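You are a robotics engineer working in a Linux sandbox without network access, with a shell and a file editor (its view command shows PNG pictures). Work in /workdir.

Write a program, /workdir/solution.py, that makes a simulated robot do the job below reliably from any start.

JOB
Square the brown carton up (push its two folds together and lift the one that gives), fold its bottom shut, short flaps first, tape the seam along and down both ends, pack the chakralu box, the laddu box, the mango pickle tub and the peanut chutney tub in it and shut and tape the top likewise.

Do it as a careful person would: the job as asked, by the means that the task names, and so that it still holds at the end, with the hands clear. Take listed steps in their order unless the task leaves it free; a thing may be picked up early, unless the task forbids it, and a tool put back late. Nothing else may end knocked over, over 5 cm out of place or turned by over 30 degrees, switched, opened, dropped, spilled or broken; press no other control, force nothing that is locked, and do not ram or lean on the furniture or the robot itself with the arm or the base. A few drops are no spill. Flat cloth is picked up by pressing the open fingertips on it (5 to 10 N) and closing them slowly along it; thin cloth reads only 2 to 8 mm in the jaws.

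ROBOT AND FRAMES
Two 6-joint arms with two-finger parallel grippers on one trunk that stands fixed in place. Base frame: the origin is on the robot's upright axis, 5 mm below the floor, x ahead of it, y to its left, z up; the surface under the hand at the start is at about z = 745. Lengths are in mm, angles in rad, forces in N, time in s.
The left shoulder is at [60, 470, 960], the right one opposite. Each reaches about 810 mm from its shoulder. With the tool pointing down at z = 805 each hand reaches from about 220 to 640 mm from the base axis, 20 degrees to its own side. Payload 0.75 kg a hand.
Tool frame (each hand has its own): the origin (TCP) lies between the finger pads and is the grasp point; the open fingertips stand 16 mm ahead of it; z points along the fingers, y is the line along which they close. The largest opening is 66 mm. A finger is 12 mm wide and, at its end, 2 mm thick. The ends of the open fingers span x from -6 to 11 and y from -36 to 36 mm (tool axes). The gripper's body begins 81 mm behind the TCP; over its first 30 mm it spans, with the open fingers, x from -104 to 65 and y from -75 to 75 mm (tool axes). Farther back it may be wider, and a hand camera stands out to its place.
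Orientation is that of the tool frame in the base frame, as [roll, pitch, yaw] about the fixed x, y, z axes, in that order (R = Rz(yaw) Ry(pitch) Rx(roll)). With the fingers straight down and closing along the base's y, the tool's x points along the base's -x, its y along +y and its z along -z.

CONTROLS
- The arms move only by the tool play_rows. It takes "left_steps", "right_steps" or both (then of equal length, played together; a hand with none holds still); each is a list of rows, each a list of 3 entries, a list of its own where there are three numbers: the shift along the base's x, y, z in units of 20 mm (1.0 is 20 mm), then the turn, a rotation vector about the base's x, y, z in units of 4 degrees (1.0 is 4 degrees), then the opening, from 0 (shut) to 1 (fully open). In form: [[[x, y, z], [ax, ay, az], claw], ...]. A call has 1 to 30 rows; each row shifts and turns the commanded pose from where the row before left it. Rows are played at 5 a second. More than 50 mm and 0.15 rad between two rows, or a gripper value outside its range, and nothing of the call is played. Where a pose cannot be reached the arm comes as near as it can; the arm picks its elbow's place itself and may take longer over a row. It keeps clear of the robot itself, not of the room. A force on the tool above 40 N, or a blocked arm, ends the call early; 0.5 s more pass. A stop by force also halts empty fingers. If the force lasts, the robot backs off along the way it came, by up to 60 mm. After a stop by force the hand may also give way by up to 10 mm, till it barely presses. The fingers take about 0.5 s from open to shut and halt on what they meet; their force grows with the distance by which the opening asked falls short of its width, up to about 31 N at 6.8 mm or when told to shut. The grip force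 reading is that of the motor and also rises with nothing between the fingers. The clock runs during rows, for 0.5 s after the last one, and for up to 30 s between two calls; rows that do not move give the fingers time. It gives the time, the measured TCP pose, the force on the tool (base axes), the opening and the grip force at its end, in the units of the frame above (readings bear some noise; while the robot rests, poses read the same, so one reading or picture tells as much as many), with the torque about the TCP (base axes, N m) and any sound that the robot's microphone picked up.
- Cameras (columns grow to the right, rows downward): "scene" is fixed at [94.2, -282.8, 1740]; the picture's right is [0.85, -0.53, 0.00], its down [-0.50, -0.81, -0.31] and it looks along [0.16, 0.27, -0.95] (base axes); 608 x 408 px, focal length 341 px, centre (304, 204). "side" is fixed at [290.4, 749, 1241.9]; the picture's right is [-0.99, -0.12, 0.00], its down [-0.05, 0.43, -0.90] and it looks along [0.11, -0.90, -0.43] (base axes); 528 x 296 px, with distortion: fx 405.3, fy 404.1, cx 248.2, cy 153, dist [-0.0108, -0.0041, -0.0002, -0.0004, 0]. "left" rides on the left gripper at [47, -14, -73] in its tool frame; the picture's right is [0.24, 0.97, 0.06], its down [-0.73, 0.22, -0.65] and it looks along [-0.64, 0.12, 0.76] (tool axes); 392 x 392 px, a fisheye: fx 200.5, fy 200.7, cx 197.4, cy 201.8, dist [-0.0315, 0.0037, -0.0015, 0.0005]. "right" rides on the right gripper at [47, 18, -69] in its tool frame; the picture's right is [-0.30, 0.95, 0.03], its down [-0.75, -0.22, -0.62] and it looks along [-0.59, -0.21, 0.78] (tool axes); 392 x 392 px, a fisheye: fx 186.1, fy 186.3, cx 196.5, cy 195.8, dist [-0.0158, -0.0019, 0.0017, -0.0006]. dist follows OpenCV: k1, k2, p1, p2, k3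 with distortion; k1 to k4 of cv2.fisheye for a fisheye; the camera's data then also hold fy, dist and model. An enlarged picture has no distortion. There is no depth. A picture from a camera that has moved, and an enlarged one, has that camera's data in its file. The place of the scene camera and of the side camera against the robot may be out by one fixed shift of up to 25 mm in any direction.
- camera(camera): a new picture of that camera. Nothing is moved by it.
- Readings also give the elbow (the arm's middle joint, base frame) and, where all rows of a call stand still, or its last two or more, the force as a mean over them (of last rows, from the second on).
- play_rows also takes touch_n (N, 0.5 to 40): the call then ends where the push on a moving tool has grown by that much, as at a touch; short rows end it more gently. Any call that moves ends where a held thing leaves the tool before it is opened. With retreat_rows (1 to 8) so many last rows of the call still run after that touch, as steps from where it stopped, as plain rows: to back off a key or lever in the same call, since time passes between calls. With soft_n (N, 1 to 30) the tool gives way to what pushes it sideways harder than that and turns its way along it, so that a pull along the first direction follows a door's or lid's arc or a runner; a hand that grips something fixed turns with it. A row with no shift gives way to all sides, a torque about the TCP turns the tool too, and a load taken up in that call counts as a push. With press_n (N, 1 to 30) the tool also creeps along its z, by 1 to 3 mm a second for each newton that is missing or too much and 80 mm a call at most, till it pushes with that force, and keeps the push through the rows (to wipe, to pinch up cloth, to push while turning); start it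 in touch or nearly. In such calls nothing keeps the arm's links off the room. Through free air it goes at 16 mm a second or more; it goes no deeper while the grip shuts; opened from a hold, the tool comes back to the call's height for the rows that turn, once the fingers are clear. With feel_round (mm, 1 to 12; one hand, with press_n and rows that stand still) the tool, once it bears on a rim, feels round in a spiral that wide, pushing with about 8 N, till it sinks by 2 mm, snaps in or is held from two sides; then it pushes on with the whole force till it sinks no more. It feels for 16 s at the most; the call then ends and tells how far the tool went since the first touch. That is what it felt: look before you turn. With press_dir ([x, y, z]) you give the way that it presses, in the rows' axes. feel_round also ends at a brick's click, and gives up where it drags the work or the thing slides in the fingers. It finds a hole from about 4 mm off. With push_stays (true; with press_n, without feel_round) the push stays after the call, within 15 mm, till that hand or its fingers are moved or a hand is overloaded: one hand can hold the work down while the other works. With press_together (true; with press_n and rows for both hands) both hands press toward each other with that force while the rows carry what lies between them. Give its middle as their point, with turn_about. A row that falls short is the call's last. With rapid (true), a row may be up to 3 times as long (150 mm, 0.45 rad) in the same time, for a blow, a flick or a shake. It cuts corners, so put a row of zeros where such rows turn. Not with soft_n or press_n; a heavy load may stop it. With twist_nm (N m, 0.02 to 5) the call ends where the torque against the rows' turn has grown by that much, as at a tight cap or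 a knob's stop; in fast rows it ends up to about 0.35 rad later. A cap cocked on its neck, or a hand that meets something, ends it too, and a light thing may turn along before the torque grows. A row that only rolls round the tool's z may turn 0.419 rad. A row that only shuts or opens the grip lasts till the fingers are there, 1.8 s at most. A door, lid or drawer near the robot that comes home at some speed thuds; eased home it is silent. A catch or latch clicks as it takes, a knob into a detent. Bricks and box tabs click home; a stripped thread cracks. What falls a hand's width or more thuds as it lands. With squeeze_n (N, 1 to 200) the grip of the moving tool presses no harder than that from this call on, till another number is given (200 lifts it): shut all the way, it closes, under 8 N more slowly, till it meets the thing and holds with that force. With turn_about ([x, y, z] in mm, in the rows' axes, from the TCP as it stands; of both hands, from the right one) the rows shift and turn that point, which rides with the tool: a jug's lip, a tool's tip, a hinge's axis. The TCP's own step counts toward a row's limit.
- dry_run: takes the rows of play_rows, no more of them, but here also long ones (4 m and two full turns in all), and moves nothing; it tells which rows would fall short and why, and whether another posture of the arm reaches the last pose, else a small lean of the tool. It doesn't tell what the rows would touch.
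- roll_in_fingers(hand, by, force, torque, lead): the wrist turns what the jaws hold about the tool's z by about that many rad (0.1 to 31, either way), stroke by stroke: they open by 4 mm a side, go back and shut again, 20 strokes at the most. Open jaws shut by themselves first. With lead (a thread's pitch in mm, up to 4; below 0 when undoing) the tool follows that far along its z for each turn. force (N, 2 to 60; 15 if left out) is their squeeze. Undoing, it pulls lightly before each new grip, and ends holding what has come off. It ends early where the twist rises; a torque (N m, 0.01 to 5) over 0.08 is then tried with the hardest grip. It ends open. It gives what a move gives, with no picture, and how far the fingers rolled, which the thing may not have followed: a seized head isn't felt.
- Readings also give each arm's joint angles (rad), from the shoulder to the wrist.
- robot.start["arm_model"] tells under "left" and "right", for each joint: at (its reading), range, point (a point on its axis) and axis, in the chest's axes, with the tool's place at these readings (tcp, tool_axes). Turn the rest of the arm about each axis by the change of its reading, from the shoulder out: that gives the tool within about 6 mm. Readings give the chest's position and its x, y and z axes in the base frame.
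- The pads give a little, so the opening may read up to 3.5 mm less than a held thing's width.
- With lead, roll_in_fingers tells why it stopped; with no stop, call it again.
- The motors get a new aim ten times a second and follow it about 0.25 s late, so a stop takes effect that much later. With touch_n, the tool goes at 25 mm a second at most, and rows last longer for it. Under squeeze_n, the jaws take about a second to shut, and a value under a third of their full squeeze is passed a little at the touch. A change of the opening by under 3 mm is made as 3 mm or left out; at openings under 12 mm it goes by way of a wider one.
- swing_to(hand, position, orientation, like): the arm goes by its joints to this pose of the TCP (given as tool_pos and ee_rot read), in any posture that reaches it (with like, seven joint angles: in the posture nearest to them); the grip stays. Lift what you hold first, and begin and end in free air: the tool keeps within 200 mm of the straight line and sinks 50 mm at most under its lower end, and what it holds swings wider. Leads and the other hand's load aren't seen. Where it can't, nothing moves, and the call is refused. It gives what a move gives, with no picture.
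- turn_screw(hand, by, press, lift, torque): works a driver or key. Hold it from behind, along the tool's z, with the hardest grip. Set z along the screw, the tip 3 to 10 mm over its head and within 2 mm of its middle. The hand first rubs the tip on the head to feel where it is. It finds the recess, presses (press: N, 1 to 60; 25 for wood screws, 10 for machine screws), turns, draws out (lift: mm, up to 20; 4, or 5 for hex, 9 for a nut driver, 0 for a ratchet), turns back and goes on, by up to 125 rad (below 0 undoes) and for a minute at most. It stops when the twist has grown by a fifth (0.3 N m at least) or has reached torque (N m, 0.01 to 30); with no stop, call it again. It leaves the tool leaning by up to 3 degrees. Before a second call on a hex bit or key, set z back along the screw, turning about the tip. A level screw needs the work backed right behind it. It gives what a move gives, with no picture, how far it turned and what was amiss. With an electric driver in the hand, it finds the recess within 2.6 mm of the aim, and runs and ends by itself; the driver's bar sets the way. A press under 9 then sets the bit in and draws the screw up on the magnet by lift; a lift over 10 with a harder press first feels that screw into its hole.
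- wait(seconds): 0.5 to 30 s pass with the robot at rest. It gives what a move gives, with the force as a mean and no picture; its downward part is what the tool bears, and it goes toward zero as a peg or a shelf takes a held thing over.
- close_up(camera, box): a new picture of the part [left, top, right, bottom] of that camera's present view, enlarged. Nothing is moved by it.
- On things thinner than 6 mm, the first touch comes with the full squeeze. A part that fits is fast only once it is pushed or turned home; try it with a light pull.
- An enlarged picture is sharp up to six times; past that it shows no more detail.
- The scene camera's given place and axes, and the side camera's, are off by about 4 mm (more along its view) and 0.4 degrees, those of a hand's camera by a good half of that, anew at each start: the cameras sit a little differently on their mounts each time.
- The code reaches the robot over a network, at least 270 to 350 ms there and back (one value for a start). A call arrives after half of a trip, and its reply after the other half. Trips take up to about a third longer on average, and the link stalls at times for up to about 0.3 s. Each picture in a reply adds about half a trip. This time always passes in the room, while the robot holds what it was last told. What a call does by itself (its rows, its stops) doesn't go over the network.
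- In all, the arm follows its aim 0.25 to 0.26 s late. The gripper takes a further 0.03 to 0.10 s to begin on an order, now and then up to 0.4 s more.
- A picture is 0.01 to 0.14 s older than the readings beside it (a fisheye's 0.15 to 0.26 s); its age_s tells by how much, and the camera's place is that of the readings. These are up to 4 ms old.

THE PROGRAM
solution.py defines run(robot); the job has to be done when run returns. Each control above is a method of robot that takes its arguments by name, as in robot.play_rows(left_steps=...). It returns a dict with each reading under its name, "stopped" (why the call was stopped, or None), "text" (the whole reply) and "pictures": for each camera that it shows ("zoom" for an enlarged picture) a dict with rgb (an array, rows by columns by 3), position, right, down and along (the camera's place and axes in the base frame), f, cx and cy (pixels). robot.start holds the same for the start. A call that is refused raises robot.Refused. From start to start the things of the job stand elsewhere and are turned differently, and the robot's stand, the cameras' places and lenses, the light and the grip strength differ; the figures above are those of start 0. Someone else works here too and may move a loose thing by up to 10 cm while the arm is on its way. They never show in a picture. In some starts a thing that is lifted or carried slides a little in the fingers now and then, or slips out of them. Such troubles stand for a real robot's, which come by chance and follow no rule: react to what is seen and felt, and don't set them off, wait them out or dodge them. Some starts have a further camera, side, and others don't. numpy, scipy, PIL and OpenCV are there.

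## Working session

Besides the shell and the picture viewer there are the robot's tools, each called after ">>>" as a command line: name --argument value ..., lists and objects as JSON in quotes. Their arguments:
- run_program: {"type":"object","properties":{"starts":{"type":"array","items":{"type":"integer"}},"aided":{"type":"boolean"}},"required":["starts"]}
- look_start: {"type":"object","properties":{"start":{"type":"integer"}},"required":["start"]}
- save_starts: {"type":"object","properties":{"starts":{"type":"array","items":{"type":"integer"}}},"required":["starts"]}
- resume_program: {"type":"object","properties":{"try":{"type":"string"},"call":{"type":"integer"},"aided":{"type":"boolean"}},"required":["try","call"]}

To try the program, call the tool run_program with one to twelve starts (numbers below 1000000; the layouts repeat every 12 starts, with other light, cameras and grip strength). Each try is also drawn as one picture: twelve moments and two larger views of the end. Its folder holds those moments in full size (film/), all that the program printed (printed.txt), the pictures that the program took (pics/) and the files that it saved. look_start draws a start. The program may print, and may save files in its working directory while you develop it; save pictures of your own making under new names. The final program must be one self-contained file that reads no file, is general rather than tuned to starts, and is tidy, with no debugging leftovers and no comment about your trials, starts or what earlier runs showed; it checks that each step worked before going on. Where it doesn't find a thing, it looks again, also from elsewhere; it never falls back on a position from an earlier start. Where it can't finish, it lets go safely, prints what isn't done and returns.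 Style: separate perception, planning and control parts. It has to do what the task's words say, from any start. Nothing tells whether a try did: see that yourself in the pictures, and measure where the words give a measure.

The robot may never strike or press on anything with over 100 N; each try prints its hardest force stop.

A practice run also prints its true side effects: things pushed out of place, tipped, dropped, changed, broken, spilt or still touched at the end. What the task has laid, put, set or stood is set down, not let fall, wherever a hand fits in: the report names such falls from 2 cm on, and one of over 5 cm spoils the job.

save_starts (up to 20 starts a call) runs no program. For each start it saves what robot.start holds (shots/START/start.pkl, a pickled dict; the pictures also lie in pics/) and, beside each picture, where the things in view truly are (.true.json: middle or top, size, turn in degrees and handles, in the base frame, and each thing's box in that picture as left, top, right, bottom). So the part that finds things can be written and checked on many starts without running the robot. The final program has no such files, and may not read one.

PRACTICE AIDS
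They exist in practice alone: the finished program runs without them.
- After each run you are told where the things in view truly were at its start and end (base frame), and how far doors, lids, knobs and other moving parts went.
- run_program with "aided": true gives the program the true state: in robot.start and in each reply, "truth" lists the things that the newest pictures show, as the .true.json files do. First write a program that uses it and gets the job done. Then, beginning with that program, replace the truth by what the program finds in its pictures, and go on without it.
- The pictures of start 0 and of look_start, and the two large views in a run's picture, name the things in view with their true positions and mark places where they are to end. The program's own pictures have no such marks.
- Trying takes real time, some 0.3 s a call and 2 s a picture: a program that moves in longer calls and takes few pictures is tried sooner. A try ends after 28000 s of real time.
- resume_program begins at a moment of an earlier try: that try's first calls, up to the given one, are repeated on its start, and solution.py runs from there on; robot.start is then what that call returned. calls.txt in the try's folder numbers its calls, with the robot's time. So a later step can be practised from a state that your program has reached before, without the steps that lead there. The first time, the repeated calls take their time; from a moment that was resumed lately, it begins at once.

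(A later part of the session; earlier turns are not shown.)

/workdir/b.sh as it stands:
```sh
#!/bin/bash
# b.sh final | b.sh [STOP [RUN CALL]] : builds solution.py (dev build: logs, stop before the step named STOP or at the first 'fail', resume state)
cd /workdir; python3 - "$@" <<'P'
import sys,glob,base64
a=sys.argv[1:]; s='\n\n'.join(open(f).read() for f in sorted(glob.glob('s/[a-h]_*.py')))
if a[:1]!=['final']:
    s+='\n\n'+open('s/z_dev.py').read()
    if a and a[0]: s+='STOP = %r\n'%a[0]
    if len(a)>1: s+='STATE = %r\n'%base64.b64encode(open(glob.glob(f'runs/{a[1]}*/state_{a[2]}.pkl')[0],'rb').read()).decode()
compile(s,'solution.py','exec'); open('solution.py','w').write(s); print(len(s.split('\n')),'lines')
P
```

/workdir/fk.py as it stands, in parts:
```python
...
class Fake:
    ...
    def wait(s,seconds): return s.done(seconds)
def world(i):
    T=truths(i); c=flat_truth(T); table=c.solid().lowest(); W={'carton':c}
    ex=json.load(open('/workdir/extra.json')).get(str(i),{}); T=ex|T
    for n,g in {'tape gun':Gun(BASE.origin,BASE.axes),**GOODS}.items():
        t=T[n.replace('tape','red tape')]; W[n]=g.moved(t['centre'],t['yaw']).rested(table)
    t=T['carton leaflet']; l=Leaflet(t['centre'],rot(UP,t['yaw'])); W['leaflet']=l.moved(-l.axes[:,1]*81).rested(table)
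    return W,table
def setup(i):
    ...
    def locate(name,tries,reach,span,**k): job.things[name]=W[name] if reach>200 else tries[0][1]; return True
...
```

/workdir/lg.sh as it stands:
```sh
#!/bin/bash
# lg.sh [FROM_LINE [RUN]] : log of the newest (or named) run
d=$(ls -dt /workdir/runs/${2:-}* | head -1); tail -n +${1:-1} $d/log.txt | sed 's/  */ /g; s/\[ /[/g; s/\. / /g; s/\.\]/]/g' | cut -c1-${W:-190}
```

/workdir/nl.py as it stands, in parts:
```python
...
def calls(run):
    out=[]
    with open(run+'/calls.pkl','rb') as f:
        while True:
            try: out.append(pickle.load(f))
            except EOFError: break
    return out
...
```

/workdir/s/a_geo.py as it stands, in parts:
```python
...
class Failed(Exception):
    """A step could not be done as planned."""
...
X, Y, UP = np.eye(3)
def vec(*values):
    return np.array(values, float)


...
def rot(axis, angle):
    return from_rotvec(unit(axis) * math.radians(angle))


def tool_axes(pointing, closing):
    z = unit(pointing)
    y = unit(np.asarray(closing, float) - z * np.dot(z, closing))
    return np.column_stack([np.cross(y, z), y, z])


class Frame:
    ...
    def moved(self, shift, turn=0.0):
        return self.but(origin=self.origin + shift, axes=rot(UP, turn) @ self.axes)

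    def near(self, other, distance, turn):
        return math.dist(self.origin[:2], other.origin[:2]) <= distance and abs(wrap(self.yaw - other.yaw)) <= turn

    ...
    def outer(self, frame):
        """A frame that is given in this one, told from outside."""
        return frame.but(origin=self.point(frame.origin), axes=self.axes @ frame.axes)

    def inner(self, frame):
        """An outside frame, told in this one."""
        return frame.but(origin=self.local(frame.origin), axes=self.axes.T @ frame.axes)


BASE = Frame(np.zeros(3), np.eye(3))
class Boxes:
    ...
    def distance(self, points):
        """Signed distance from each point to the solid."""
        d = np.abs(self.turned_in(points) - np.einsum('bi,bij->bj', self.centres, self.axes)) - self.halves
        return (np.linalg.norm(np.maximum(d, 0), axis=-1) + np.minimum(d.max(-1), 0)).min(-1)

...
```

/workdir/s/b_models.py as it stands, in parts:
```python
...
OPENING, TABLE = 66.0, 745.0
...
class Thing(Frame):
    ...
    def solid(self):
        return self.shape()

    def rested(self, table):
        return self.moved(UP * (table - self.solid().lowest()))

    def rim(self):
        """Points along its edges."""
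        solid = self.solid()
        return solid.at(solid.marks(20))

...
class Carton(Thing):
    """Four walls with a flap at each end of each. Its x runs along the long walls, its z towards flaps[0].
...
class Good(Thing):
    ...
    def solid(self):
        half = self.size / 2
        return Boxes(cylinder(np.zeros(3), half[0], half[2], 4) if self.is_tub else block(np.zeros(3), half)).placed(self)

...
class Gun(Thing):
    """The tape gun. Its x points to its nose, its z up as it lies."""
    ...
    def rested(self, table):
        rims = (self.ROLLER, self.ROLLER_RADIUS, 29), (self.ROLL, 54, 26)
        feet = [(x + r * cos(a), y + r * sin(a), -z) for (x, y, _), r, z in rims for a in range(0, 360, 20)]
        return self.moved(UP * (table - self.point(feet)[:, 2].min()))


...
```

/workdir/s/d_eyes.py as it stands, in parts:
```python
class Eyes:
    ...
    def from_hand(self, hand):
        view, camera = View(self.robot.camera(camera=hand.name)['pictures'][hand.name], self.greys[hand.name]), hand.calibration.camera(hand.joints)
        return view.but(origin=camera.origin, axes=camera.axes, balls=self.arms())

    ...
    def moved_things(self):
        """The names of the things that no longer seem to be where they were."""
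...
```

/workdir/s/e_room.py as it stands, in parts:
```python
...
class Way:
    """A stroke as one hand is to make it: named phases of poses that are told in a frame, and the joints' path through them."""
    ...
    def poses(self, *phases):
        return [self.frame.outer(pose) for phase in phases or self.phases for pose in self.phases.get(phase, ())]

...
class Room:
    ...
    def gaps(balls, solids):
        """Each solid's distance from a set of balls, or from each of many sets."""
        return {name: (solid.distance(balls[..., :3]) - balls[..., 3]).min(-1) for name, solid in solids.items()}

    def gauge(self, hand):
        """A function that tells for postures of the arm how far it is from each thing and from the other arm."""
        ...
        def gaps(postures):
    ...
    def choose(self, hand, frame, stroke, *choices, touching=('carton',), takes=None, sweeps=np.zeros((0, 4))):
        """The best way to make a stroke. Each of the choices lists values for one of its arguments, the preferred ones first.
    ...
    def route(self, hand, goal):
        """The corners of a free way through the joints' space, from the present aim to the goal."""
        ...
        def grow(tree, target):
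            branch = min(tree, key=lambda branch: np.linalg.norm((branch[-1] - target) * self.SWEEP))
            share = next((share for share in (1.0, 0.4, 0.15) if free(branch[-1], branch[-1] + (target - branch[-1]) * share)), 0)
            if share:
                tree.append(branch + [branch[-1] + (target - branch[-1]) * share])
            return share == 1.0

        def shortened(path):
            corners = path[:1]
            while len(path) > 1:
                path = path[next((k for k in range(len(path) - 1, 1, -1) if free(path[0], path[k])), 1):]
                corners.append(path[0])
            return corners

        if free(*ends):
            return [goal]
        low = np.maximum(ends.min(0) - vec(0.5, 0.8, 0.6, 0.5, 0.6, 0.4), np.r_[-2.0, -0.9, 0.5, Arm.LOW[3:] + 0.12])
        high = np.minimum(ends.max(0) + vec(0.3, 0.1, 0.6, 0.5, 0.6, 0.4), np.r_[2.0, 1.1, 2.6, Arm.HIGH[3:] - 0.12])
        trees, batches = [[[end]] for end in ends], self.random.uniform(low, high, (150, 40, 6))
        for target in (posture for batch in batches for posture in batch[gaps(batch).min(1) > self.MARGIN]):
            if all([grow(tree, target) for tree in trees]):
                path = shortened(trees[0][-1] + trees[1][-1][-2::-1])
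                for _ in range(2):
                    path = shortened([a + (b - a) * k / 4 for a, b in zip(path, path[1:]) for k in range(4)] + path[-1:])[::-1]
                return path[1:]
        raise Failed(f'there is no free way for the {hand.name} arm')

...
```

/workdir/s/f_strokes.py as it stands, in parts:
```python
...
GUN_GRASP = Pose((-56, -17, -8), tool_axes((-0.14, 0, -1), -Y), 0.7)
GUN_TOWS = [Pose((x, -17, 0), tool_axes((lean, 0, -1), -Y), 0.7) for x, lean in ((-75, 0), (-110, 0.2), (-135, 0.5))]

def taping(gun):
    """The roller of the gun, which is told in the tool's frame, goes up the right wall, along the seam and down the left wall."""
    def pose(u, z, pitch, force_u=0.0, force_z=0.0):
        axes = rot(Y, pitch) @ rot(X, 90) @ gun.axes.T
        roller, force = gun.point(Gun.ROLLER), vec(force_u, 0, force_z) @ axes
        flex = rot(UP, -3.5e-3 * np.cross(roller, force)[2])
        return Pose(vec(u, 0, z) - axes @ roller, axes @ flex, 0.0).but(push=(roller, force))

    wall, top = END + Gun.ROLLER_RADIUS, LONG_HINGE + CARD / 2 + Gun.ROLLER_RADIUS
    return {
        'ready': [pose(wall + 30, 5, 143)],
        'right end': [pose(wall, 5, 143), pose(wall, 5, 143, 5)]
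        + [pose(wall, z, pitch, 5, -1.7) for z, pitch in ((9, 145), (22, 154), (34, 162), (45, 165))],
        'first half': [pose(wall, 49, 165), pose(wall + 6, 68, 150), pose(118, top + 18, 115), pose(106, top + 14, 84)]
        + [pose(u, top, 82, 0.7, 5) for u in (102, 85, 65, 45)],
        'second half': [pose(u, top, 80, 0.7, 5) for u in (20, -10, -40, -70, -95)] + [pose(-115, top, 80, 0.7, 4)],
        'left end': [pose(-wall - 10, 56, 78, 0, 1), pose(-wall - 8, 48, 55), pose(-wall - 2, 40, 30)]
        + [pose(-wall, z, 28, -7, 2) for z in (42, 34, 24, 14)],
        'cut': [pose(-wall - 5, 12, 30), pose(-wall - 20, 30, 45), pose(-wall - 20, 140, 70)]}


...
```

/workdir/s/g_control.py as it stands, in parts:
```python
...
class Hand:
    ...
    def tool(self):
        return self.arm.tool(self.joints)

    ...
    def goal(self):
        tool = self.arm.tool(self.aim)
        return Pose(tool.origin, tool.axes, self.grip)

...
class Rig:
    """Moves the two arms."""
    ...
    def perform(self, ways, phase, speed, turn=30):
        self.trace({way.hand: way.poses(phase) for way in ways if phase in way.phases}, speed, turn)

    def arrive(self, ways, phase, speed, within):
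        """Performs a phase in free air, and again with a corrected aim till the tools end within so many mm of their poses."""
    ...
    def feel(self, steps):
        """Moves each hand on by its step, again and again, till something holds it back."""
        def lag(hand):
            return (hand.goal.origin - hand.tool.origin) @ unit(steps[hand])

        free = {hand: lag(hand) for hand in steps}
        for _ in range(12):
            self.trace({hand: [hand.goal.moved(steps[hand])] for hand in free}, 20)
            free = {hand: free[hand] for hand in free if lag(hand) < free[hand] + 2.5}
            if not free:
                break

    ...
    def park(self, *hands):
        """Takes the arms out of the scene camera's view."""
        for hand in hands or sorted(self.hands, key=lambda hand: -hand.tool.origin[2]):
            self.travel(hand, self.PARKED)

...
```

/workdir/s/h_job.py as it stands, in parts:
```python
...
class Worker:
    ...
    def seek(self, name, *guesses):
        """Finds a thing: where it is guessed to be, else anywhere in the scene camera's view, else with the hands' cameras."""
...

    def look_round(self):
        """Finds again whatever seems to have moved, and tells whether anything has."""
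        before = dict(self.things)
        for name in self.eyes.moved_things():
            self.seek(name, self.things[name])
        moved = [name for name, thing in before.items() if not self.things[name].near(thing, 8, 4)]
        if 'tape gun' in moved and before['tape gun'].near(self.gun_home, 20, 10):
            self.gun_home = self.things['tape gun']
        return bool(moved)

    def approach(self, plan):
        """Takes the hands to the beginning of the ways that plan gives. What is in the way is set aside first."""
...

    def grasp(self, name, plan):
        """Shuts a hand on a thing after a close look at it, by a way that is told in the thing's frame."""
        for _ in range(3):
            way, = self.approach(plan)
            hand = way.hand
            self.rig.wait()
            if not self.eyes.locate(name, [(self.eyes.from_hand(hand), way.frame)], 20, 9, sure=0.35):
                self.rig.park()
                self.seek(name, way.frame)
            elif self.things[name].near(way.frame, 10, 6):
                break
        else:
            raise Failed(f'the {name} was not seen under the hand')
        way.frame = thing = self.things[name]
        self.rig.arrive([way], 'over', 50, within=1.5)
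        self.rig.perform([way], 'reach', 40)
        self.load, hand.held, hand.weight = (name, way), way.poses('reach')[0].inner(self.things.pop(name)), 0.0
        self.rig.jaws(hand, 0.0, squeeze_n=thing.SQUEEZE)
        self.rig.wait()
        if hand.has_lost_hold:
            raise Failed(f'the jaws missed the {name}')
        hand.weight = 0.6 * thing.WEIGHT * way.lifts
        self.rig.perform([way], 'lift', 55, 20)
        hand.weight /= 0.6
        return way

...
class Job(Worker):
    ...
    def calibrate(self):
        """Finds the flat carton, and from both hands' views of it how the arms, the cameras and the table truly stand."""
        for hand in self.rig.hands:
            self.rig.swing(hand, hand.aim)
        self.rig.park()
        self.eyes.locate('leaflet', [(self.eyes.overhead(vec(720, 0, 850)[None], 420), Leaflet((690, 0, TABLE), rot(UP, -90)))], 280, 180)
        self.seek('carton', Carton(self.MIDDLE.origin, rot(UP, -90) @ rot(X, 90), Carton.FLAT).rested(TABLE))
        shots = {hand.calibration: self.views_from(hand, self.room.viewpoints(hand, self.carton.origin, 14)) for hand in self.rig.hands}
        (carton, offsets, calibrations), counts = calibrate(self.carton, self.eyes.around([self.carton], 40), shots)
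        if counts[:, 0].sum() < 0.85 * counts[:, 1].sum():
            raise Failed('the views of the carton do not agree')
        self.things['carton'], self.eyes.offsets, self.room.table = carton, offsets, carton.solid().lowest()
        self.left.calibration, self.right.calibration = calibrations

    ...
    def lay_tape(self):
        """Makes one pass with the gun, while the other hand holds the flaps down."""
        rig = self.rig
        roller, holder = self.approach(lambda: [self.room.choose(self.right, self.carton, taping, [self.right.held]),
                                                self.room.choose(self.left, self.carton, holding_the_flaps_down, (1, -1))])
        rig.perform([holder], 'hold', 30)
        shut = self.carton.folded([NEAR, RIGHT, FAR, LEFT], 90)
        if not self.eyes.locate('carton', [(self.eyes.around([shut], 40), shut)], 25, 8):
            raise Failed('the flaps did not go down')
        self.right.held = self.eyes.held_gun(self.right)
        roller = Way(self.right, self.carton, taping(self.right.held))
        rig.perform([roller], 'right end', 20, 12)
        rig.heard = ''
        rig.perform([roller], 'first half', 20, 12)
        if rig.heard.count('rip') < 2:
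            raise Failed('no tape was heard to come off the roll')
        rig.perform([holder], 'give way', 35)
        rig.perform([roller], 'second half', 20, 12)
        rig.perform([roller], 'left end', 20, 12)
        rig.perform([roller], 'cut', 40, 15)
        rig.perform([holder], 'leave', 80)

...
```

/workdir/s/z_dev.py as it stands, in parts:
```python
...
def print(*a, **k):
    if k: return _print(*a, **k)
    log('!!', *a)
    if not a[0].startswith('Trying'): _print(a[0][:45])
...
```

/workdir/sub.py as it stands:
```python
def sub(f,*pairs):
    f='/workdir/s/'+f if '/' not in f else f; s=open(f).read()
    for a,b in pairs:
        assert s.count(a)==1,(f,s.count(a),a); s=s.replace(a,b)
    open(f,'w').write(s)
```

```bash
cd /workdir && for s in 6 7; do ./lg.sh 0 087_start$s | grep -A16 "== square" | cut -c1-170; done; ./lg.sh 0 087_start8 | head -34 | cut -c1-150
```

```text
#133 == square the carton up t 243.6 wall 232 cpu 19
#136 at ['over', 'reach', 'lift'] l 0.27
#138 see chakralu [492.4 274.2 767 ] 6.3 | err [-0.6 -2.8 2 ] 0.3 tilt 0 [76, 76] r20
#139 over l [-1.9 -2.5 -0.7] F5 w66
#141 reach l [1 -0.1 0.2] F6 w66
#143 !! Trying to square the carton up: the jaws missed the chakralu box.
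#152 moved_things ['chakralu box']
#153 see chakralu box NOT FOUND [17, 92] r40
#154 see chakralu [401.3 294.5 766.9] 5.8 | err [-0.7 -2.5 1.9] -0.2 tilt 0 [86, 86] r150
#156 at ['over', 'reach', 'lift'] r {'peanut': 5} 0.35
#158 see mango [347.5 -255.2 765.4] -57.5 | err [-1.5 -1.2 1.4] -0.0 tilt 0 [64, 64] r20
#159 over r [-1.1 -0.5 0.2] F4 w66
#160 reach r [-2.1 0.3 0.6] F5 w66
#163 lift r [-2.2 0.8 0.7] F8 w50
#164 carry r [-0.4 0.4 1 ] F4 w50
#167 leave r [0.4 -0.8 0.9] F8 w66
#169 see mango [347.9 -464.8 765.2] -57.3 | err [-1.1 -2.8 1.2] -0.0 tilt 0 [65, 65] r40
#135 == square the carton up t 256.7 wall 232 cpu 19
#138 at ['over', 'reach', 'lift'] l 0.35
#140 see chakralu [353 271.2 759.1] 13.5 | err [1 -1.8 2.1] -0.5 tilt 0 [84, 84] r20
#141 over l [0.2 -0.2 0.2] F4 w66
#142 reach l [-0.4 0.1 -0.2] F5 w66
#144 !! Trying to square the carton up: the jaws missed the chakralu box.
#153 moved_things ['chakralu box']
#154 see chakralu box NOT FOUND [4, 84] r40
#155 see chakralu [394.8 336.7 759.2] 12.4 | err [1.8 -2.3 2.2] 0.4 tilt 0 [84, 84] r150
#158 at ['lower', 'hover', 'level'] l 0.35 r 0.35
#159 lower l [-0.5 -0.4 -0.9] F9 w0 r [-0.4 -2 -0.7] F10 w0 | c [347 6 745] -84 90 tip -0 sk 2 [0, -1, 0, 0]
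#166 feel l [1.1 -1.5 -7.4] F24 r [1.4 1 -7.4] F19
#167 hover l [0.5 0.1 -0.6] F10 w0 r [0.8 -1.4 -1.4] F5 w0 | c [347 6 745] -84 90 tip -0 sk 2 [0, -1, 0, 0]
#168 level l [-0.1 -0.3 -0.7] F9 w0 r [0.5 -0.6 -0.4] F10 w0 | c [347 6 745] -84 90 tip -0 sk 2 [0, -1, 0, 0]
#177 feel l [1.5 -6.8 -1.9] F14 r [0.2 7.1 -1.3] F16
#178 squeeze l [1.8 3.7 1.6] F27 w0 r [0.5 2.1 0.8] F27 w0 | c [350 5 749] -84 90 tip -1 sk 5 [0, -1, 0, 0]
#179 lift l [1.1 4.2 1.8] F20 w0 r [-3 3.4 6.5] F12 w0 | c [349 14 789] -84 90 tip -1 sk 39 [0, -1, 0, 0]
#0 == find the carton and calibrate the arms t 0.0 wall 0 cpu 0
#5 see leaflet [658.9 -39.6 745 ] -80.0 [116, 173] r280
#6 see carton NOT FOUND [66, 202] r40
#7 see carton NOT FOUND [100, 202] r150
#13 see carton [389.8 -32.6 751.2] -87.0 roll 90 skew 2 [99, 161] r260
#14 see carton NOT FOUND [100, 202] r40
#15 see carton NOT FOUND [100, 202] r150
#30 see carton NOT FOUND [75, 137] r260
#39 see carton NOT FOUND [49, 169] r260
#53 see carton [412.4 -45.6 751.2] -86.9 roll 90 skew 2 [122, 141] r260
#168 [3993, 4111] [4 -6.1 7.1 0.7 -0.2 0.3 -0.7 0.2 -0.2 1.3 1.3 -1 2.9 0.3 -0 -0.1 -0 0.1 -1.9 8 -0.2 0.2 0 -0.2 -0.2 0.6 1.7 -3 0.6 -2.8 -0.5 0.3 -0
 -0 ] table 730.9
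#168 == find the other things t 357.5 wall 237 cpu 17
#169 see leaflet [677.8 -34.6 730.9] -80.2 [155, 176] r40
#175 see tape [689.3 -325.5 759.9] -32.4 [146, 168] r260
#176 see tape [689.3 -325.4 759.9] -32.6 [146, 169] r40
#176 see chakralu [412.7 297.1 750.2] -7.4 | err [1.7 2.1 0.2] 0.6 tilt 0 [88, 88] r260
#177 see chakralu [412.4 296.8 750.2] -7.4 | err [1.4 1.8 0.2] 0.6 tilt 0 [88, 88] r40
#177 see laddu [505 375.3 748.5] -24.2 | err [1 5.3 -0.5] 0.8 tilt 0 [56, 84] r260
#178 see laddu [505.2 372.7 749.1] -24.3 | err [1.2 2.7 0.1] 0.7 tilt 0 [72, 82] r40
#178 see mango [333.6 -280 749.6] -57.5 | err [4.6 1 -0.4] -0.0 tilt 0 [62, 62] r260
#179 see mango [333.4 -279.3 749.4] -57.5 | err [4.4 1.7 -0.6] -0.0 tilt 0 [62, 62] r40
#179 see peanut [451.5 -256 749.6] -57.5 | err [4.5 2 -0.4] -0.0 tilt 0 [71, 71] r260
#180 see peanut [451.3 -255.8 749.6] -57.5 | err [4.3 2.2 -0.4] -0.0 tilt 0 [71, 71] r40
#180 == square the carton up t 357.5 wall 266 cpu 29
#182 at ['over', 'reach', 'lift'] r {'carton': 6} 0.35
#184 see peanut [451.3 -255.9 749.7] -57.5 | err [4.3 2.1 -0.3] -0.0 tilt 0 [64, 64] r20
#185 over r [-0.2 0.5 -0.6] F5 w66
#186 reach r [-0.7 -0.4 -1.2] F4 w66
#189 lift r [-1 0.8 1.1] F7 w51
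#190 carry r [1.6 1.3 1.5] F5 w51
#193 leave r [0.4 -0 0.1] F8 w66
#195 see peanut [379.8 -383.9 749.5] -57.5 | err [4.8 3.1 -0.5] -0.0 tilt 0 [58, 62] r40
#198 at ['lower', 'hover', 'level'] l {'chakralu': 7} 0.35 r 0.35
```

```bash
cd /workdir && python3 - <<'P'
from nl import *
for s,a,b in ((6,135,143),(7,137,144)):
    for n,name,kw,r in calls(f'runs/087_start{s}')[a:b]:
        t=[t for t in r.get('truth') or [] if 'chakralu' in t['name']]
        print(n,name,r.get('t'),r.get('left_tool_pos'),t and (t[0]['centre'],t[0]['yaw']))
P
python3 - <<'P'
import sys; sys.path.insert(0,'/workdir')
from sub import sub
sub('f_strokes.py',("tool_axes((lean, 0, -1), -Y), 0.7) for x, lean in","tool_axes((lean, 0, -1), closing), 0.7) for closing in (-Y, Y) for x, lean in"))
sub('g_control.py',("free[hand] + 2.5","free[hand] + 4.5"),("for _ in range(12):\n            self.trace","for _ in range(15):\n            self.trace"))
sub('h_job.py',("""        self.seek('carton', Carton(self.MIDDLE.origin, rot(UP, -90) @ rot(X, 90), Carton.FLAT).rested(TABLE))
""","""        flat = Carton((410, -40, 0), rot(UP, -90) @ rot(X, 90), Carton.FLAT)
        self.seek('carton', *(flat.rested(TABLE + rise) for rise in (0, -13, 13, -26, 26)))
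"""))
P
python3 fk.py 9
```

```text
135 play_rows 274.2 [486.8, 274.0, 857.9] ([493.0, 277.0, 765.0], -174.0)
136 close_up None None ([493.0, 277.0, 765.0], -174.0)
137 wait 276.0 [486.8, 273.8, 857.7] ([493.0, 277.0, 765.0], -174.0)
138 camera None None ([493.0, 277.0, 765.0], -174.0)
139 play_rows 278.2 [487.4, 273.5, 823.2] ([436.0, 289.0, 765.0], -174.0)
140 play_rows 281.0 [488.8, 276.7, 823.9] ([402.0, 297.0, 765.0], -174.0)
141 play_rows 282.9 [489.7, 276.3, 788.1] ([402.0, 297.0, 765.0], -174.0)
142 play_rows 287.3 [487.6, 277.1, 784.8] ([402.0, 297.0, 765.0], -174.0)
137 play_rows 291.2 [349.3, 270.4, 848.9] ([352.0, 273.0, 757.0], 14.0)
138 close_up None None ([352.0, 273.0, 757.0], 14.0)
139 wait 293.2 [349.3, 270.1, 848.7] ([352.0, 273.0, 757.0], 14.0)
140 camera None None ([352.0, 273.0, 757.0], 14.0)
141 play_rows 295.5 [348.3, 270.8, 815.0] ([383.0, 322.0, 757.0], 13.0)
142 play_rows 297.4 [347.7, 271.3, 778.5] ([393.0, 339.0, 757.0], 12.0)
143 play_rows 302.8 [346.9, 272.1, 776.9] ([393.0, 339.0, 757.0], 12.0)
== layout 9
   shifted chakralu box [312. 256.] [372. 360.] 0 for square the carton up
   shifted tape gun [ 560. -366.] [ 560. -366.] 30 for tape the bottom
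   tape the bottom ['over', 'reach'] r {'table': 5} ease 0.16 [ 421. -110.] -58 0 0s
   tape the top ['over', 'reach'] r {'table': 5} ease 0.16 [ 421. -110.] -58 0 0s
   shifted tape gun [ 560. -366.] [ 560. -366.] -30 for put the tape gun back
    calls 540 robot time 1811 cpu 19
```

```bash
cd /workdir; python3 - <<'P'
from sub import sub
sub('h_job.py',
("""        for _ in range(3):
            way, = self.approach(plan)
            hand = way.hand
            self.rig.wait()
            if not self.eyes.locate(name, [(self.eyes.from_hand(hand), way.frame)], 20, 9, sure=0.35):
                self.rig.park()
                self.seek(name, way.frame)
            elif self.things[name].near(way.frame, 10, 6):
                break
        else:
            raise Failed(f'the {name} was not seen under the hand')
        way.frame = thing = self.things[name]
        self.rig.arrive([way], 'over', 50, within=1.5)
        self.rig.perform([way], 'reach', 40)
        self.load, hand.held, hand.weight = (name, way), way.poses('reach')[0].inner(self.things.pop(name)), 0.0
""","""        way = self.hover(name, plan)
        hand, thing = way.hand, way.frame
        self.rig.perform([way], 'reach', 40)
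        if hand.tool.origin[2] > hand.goal.origin[2] + 8:
            raise Failed(f'the fingers did not get down beside the {name}')
        del self.things[name]
        self.load, hand.held, hand.weight = (name, way), way.poses('reach')[0].inner(thing), 0.0
"""),
("""    def grasp(self, name, plan):
        \"\"\"Shuts a hand on a thing after a close look at it, by a way that is told in the thing's frame.\"\"\"
""","""    def hover(self, name, plan):
        \"\"\"Takes a hand to just above a thing, by a way that is told in the thing's frame, and sees that it is still there.\"\"\"
        def in_place():
            self.rig.wait()
            return self.eyes.locate(name, [(self.eyes.from_hand(way.hand), way.frame)], 20, 9, sure=0.35) and self.things[name].near(way.frame, 10, 6)

        for _ in range(3):
            way, = self.approach(plan)
            if in_place():
                way.frame = self.things[name]
                self.rig.arrive([way], 'over', 50, within=1.5)
                if in_place():
                    return way
                self.rig.perform([way], 'ready', 60)
            self.rig.park()
            self.seek(name, way.frame)
        raise Failed(f'the {name} was not seen under the hand')

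    def grasp(self, name, plan):
        \"\"\"Shuts a hand on a thing and lifts it.\"\"\"
"""))
P
cat > t14.py <<'P'
from fk import *
r,job=setup(8); W,table=world(8); room=job.room; room.table=table; L,h=job.left,job.right; job.things['leaflet']=world(3)[0]['leaflet']
L.joints=L.aim=Rig.PARKED; rng=np.random.default_rng(int(sys.argv[1])); out=[]
for k in range(int(sys.argv[2])):
    top=k%2; c=job.MIDDLE.outer(Carton((0,0,0),np.eye(3),90)); c.flaps=np.array([[52,80,52,80],[90.*top]*4]); job.things['carton']=c=c.rested(table)
    gun=Gun(BASE.origin,BASE.axes).moved((rng.uniform(340,660),rng.uniform(-620,-280),0),rng.uniform(-70,70)).rested(table)
    if c.solid().distance(gun.rim()).min()<30: continue
    job.things['tape gun']=gun; h.held=None; h.aim=h.joints=Rig.PARKED
    try: w=room.choose(h,gun,lifting_the_gun,(1,-1),(0,30,-30),(0,-60,60,-120),(0,-60,60),touching=['tape gun'],takes=gun)
    except Failed: out.append('-'); continue
    if w.ease<=0.1: out.append('e'); continue
    h.held=w.poses('reach')[0].inner(job.things.pop('tape gun')); h.width=20; h.aim=h.joints=w.path[-1]; t=room.choose(h,c,taping,[h.held])
    for a,b in ((w.path[-1],t.path[0]),(t.path[-1],w.path[-1])):
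        t0=time.time(); h.aim=a
        try: n=len(room.route(h,b)); out.append('%.0f'%(time.time()-t0))
        except Failed: n=0
        if not n or time.time()-t0>5: print(n,top,gun.origin[:2].round(),round(gun.yaw),np.degrees(a).round(),np.degrees(b).round(),room.gauge(h)(np.array([a,b])).min(1).round())
print(*out)
P
(python3 t14.py 1 40 > /tmp/a.txt 2>&1 & python3 t14.py 2 40 > /tmp/b.txt 2>&1; wait); cat /tmp/a.txt /tmp/b.txt
```

```text
0 0 [ 405. -531.] 35 [-38.  42. 106.  45. 117. 132.] [ -1.  31. 116. -30. -65.  69.] [35. 29.]
0 1 [ 360. -402.] 49 [-21.  36. 120.  45. 110. 126.] [ -1.  43. 113. -28. -74.  64.] [35. 12.]
0 1 [ 348. -391.] 59 [-18.  37. 118.  40. 113. 126.] [ -1.  43. 113. -28. -74.  64.] [35. 12.]
0 1 [ 393. -492.] -26 [  16.   38.  114.  -46.  113. -129.] [ -1.  43. 113. -28. -74.  64.] [35. 12.]
0 1 [ 449. -435.] -43 [  29.   43.  103.  -48.  118. -135.] [ -1.  43. 113. -28. -74.  64.] [22. 12.]
0 1 [ 363. -532.] 37 [-42.  39. 112.  38. 116. 127.] [ -1.  43. 113. -28. -74.  64.] [35. 12.]
- e e e - 0 e - e 1 0 - e 0 e 0 0 e e - 1 0 1 0 e 0 0 1 - e e 0 - - 1 2 0 0 - 3 e 1 - 0 0
0 0 [ 344. -519.] -69 [  19.   37.  118.  -28.  115. -121.] [ -1.  31. 116. -30. -65.  69.] [35. 29.]
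e 1 0 e e 0 0 - - - e 0 0 e - 0 0 1 0 e e 2 0 e - e 0 0 e 1 - e e 0 0 0 1 e e 1 0 -
```

```bash
cd /workdir && cp s/e_room.py /tmp/e_room.bak && python3 - <<'P'
from sub import sub
sub('e_room.py',
("""            return share == 1.0
""","""            return share
"""),
("""        for target in (posture for batch in batches for posture in batch[gaps(batch).min(1) > self.MARGIN]):
            if all([grow(tree, target) for tree in trees]):
""","""        for k, target in enumerate(posture for batch in batches for posture in batch[gaps(batch).min(1) > self.MARGIN]):
            if grow(trees[k % 2], target) and grow(trees[1 - k % 2], trees[k % 2][-1][-1]) == 1.0:
"""))
P
(python3 t14.py 1 40 > /tmp/a.txt 2>&1 & python3 t14.py 2 40 > /tmp/b.txt 2>&1; wait); cat /tmp/a.txt /tmp/b.txt
```

```text
0 0 [ 405. -531.] 35 [-38.  42. 106.  45. 117. 132.] [ -1.  31. 116. -30. -65.  69.] [35. 29.]
0 1 [ 360. -402.] 49 [-21.  36. 120.  45. 110. 126.] [ -1.  43. 113. -28. -74.  64.] [35. 12.]
0 1 [ 348. -391.] 59 [-18.  37. 118.  40. 113. 126.] [ -1.  43. 113. -28. -74.  64.] [35. 12.]
0 1 [ 393. -492.] -26 [  16.   38.  114.  -46.  113. -129.] [ -1.  43. 113. -28. -74.  64.] [35. 12.]
0 1 [ 449. -435.] -43 [  29.   43.  103.  -48.  118. -135.] [ -1.  43. 113. -28. -74.  64.] [22. 12.]
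4 1 [ 449. -435.] -43 [ 75.  18.  98.  54. -51. -67.] [  29.   43.  103.  -48.  118. -135.] [27. 22.]
0 1 [ 363. -532.] 37 [-42.  39. 112.  38. 116. 127.] [ -1.  43. 113. -28. -74.  64.] [35. 12.]
- e e e - 0 e - e 1 0 - e 1 e 0 0 e e - 0 0 1 0 e 0 0 1 - e e 2 - - 1 3 0 0 - 7 e 1 - 0 1
0 0 [ 344. -519.] -69 [  19.   37.  118.  -28.  115. -121.] [ -1.  31. 116. -30. -65.  69.] [35. 29.]
e 3 0 e e 0 1 - - - e 0 0 e - 0 0 1 0 e e 1 0 e - e 0 0 e 3 - e e 0 1 0 1 e e 1 0 -
```

```bash
cd /workdir && cp /tmp/e_room.bak s/e_room.py && python3 - <<'P'
from sub import sub
sub('e_room.py',
("""        low = np.maximum(ends.min(0) - vec(0.5, 0.8, 0.6, 0.5, 0.6, 0.4),""","""        widening = np.minimum(1 + np.arange(150) / 25, 2.5)[:, None, None]
        low = np.maximum(ends.min(0) - widening * vec(0.5, 0.8, 0.6, 0.5, 0.6, 0.4),"""),
("ends.max(0) + vec(0.3,","ends.max(0) + widening * vec(0.3,"))
P
(python3 t14.py 1 80 > /tmp/a.txt 2>&1 & python3 t14.py 2 80 > /tmp/b.txt 2>&1; wait); cat /tmp/a.txt /tmp/b.txt
```

```text
- e e e - 1 0 e - e 1 0 - e 1 1 e 0 0 e e - 0 0 0 0 e 0 0 1 1 - e e 1 0 - - 1 1 0 0 - 1 1 e 1 1 - 0 1 - 0 0 1 2 1 0 - - e 0 0 - e 0 0 - 1 0 e - e 0 0 e 0 0 e - - - 1 0 - - e 0 0 1 0 e 1 2 e 1 1 e -
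e 0 1 e e 0 1 - - - e 0 0 e - 0 0 0 1 e e 0 0 e - e 0 0 e 1 1 - e e 0 0 1 1 e e 0 0 - 1 0 0 1 - - e e e e e e e 1 0 - e 0 0 e e e - e - e 0 1 1 1 e - e 1 0 - 1 1 0 0 0 0 e 1 1
```

```bash
cd /workdir && for r in 082_start11 083_start11 085_start5 085_start23 085_start4; do ./lg.sh 0 $r | grep -E "left end r|right end r" | sed -e 's/| c.*//' | tr '\n' ';' | cut -c1-420; echo; done
```

```text
#298 right end r [-4.8 3.2 9.4] F11 w20 roller [119.4 -2 57.1] ;#310 left end r [-5.4 -1.1 22.7] F19 w20 roller [-119.9 -4.5 58.1] ;#327 right end r [-10.8 6.6 8.7] F13 w20 roller [114.5 -4.6 60.3] ;#339 left end r [7.3 5 -3.1] F5 w20 roller [-129.4 -5.4 4.1] ;

#627 right end r [-1.9 2.7 6.8] F12 w20 roller [121.9 -5.5 50.9] ;#639 left end r [8 4.6 -6 ] F12 w20 roller [-128.6 -5.6 -0.6] ;#658 right end r [-1.6 2.3 7.3] F13 w20 roller [122.6 -3.4 51 ] ;#670 left end r [5.9 0.8 -4.3] F12 w20 roller [-130.4 -16.3 2.2] ;

#353 right end r [-1.4 2.5 5.9] F14 w20 roller [126.5 2.1 44.5] ;#365 left end r [8.9 7.1 -11.4] F6 w21 roller [-125.4 -3 -5.3] ;#703 right end r [-1.6 2.1 4.7] F11 w20 roller [125.5 1.7 44.1] ;#715 left end r [9.8 5.6 -11.7] F11 w21 roller [-127.3 -5.7 -8.7] ;

#329 right end r [-6.2 3.6 9.7] F9 w20 roller [118.6 -4.2 57.6] ;#341 left end r [9.4 5.9 -7.9] F7 w21 roller [-130 -6.6 -4.4] ;

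#345 right end r [-6.2 2.9 9.5] F12 w20 roller [125 1.9 47.8] ;#412 right end r [-4.5 2.3 6.1] F15 w20 roller [126.8 1.9 45.2] ;#424 left end r [7.3 3.8 -7.3] F8 w20 roller [-126.7 4.9 -3.7] ;#791 right end r [-5.9 3 3.6] F11 w20 roller [124.9 1.9 41.4] ;
```

```bash
cd /workdir && python3 - <<'P'
from sub import sub
sub('f_strokes.py',("for z in (42, 34, 24, 14)]","for z in (42, 34, 26, 18)]"))
sub('h_job.py',
("""        before = dict(self.things)
        for name in self.eyes.moved_things():
            self.seek(name, self.things[name])
        moved = [name for name, thing in before.items() if not self.things[name].near(thing, 8, 4)]
        if 'tape gun' in moved and before['tape gun'].near(self.gun_home, 20, 10):
            self.gun_home = self.things['tape gun']
        return bool(moved)
""","""        return any([self.has_moved(name, self.things[name]) for name in self.eyes.moved_things()])
"""),
("""    def look_round(self):""","""    def has_moved(self, name, before):
        \"\"\"Finds a thing again. If someone has moved the gun from its place, it belongs where they left it.\"\"\"
        self.seek(name, before)
        moved = not self.things[name].near(before, 8, 4)
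        if moved and isinstance(before, Gun) and before.near(self.gun_home, 20, 10):
            self.gun_home = self.things[name]
        return moved

    def look_round(self):"""),
("""            self.rig.park()
            self.seek(name, way.frame)
        raise""","""            self.rig.park()
            self.has_moved(name, way.frame)
        raise"""),
("roller = Way(self.right, self.carton, taping(self.right.held))","roller = self.room.choose(self.right, self.carton, taping, [self.right.held])"))
P
python3 fk.py 6 | tail -2; ./b.sh ''
```

```text
   shifted tape gun [ 628. -355.] [ 550. -310.] 15 for put the tape gun back
    calls 599 robot time 1919 cpu 16
1944 lines
```

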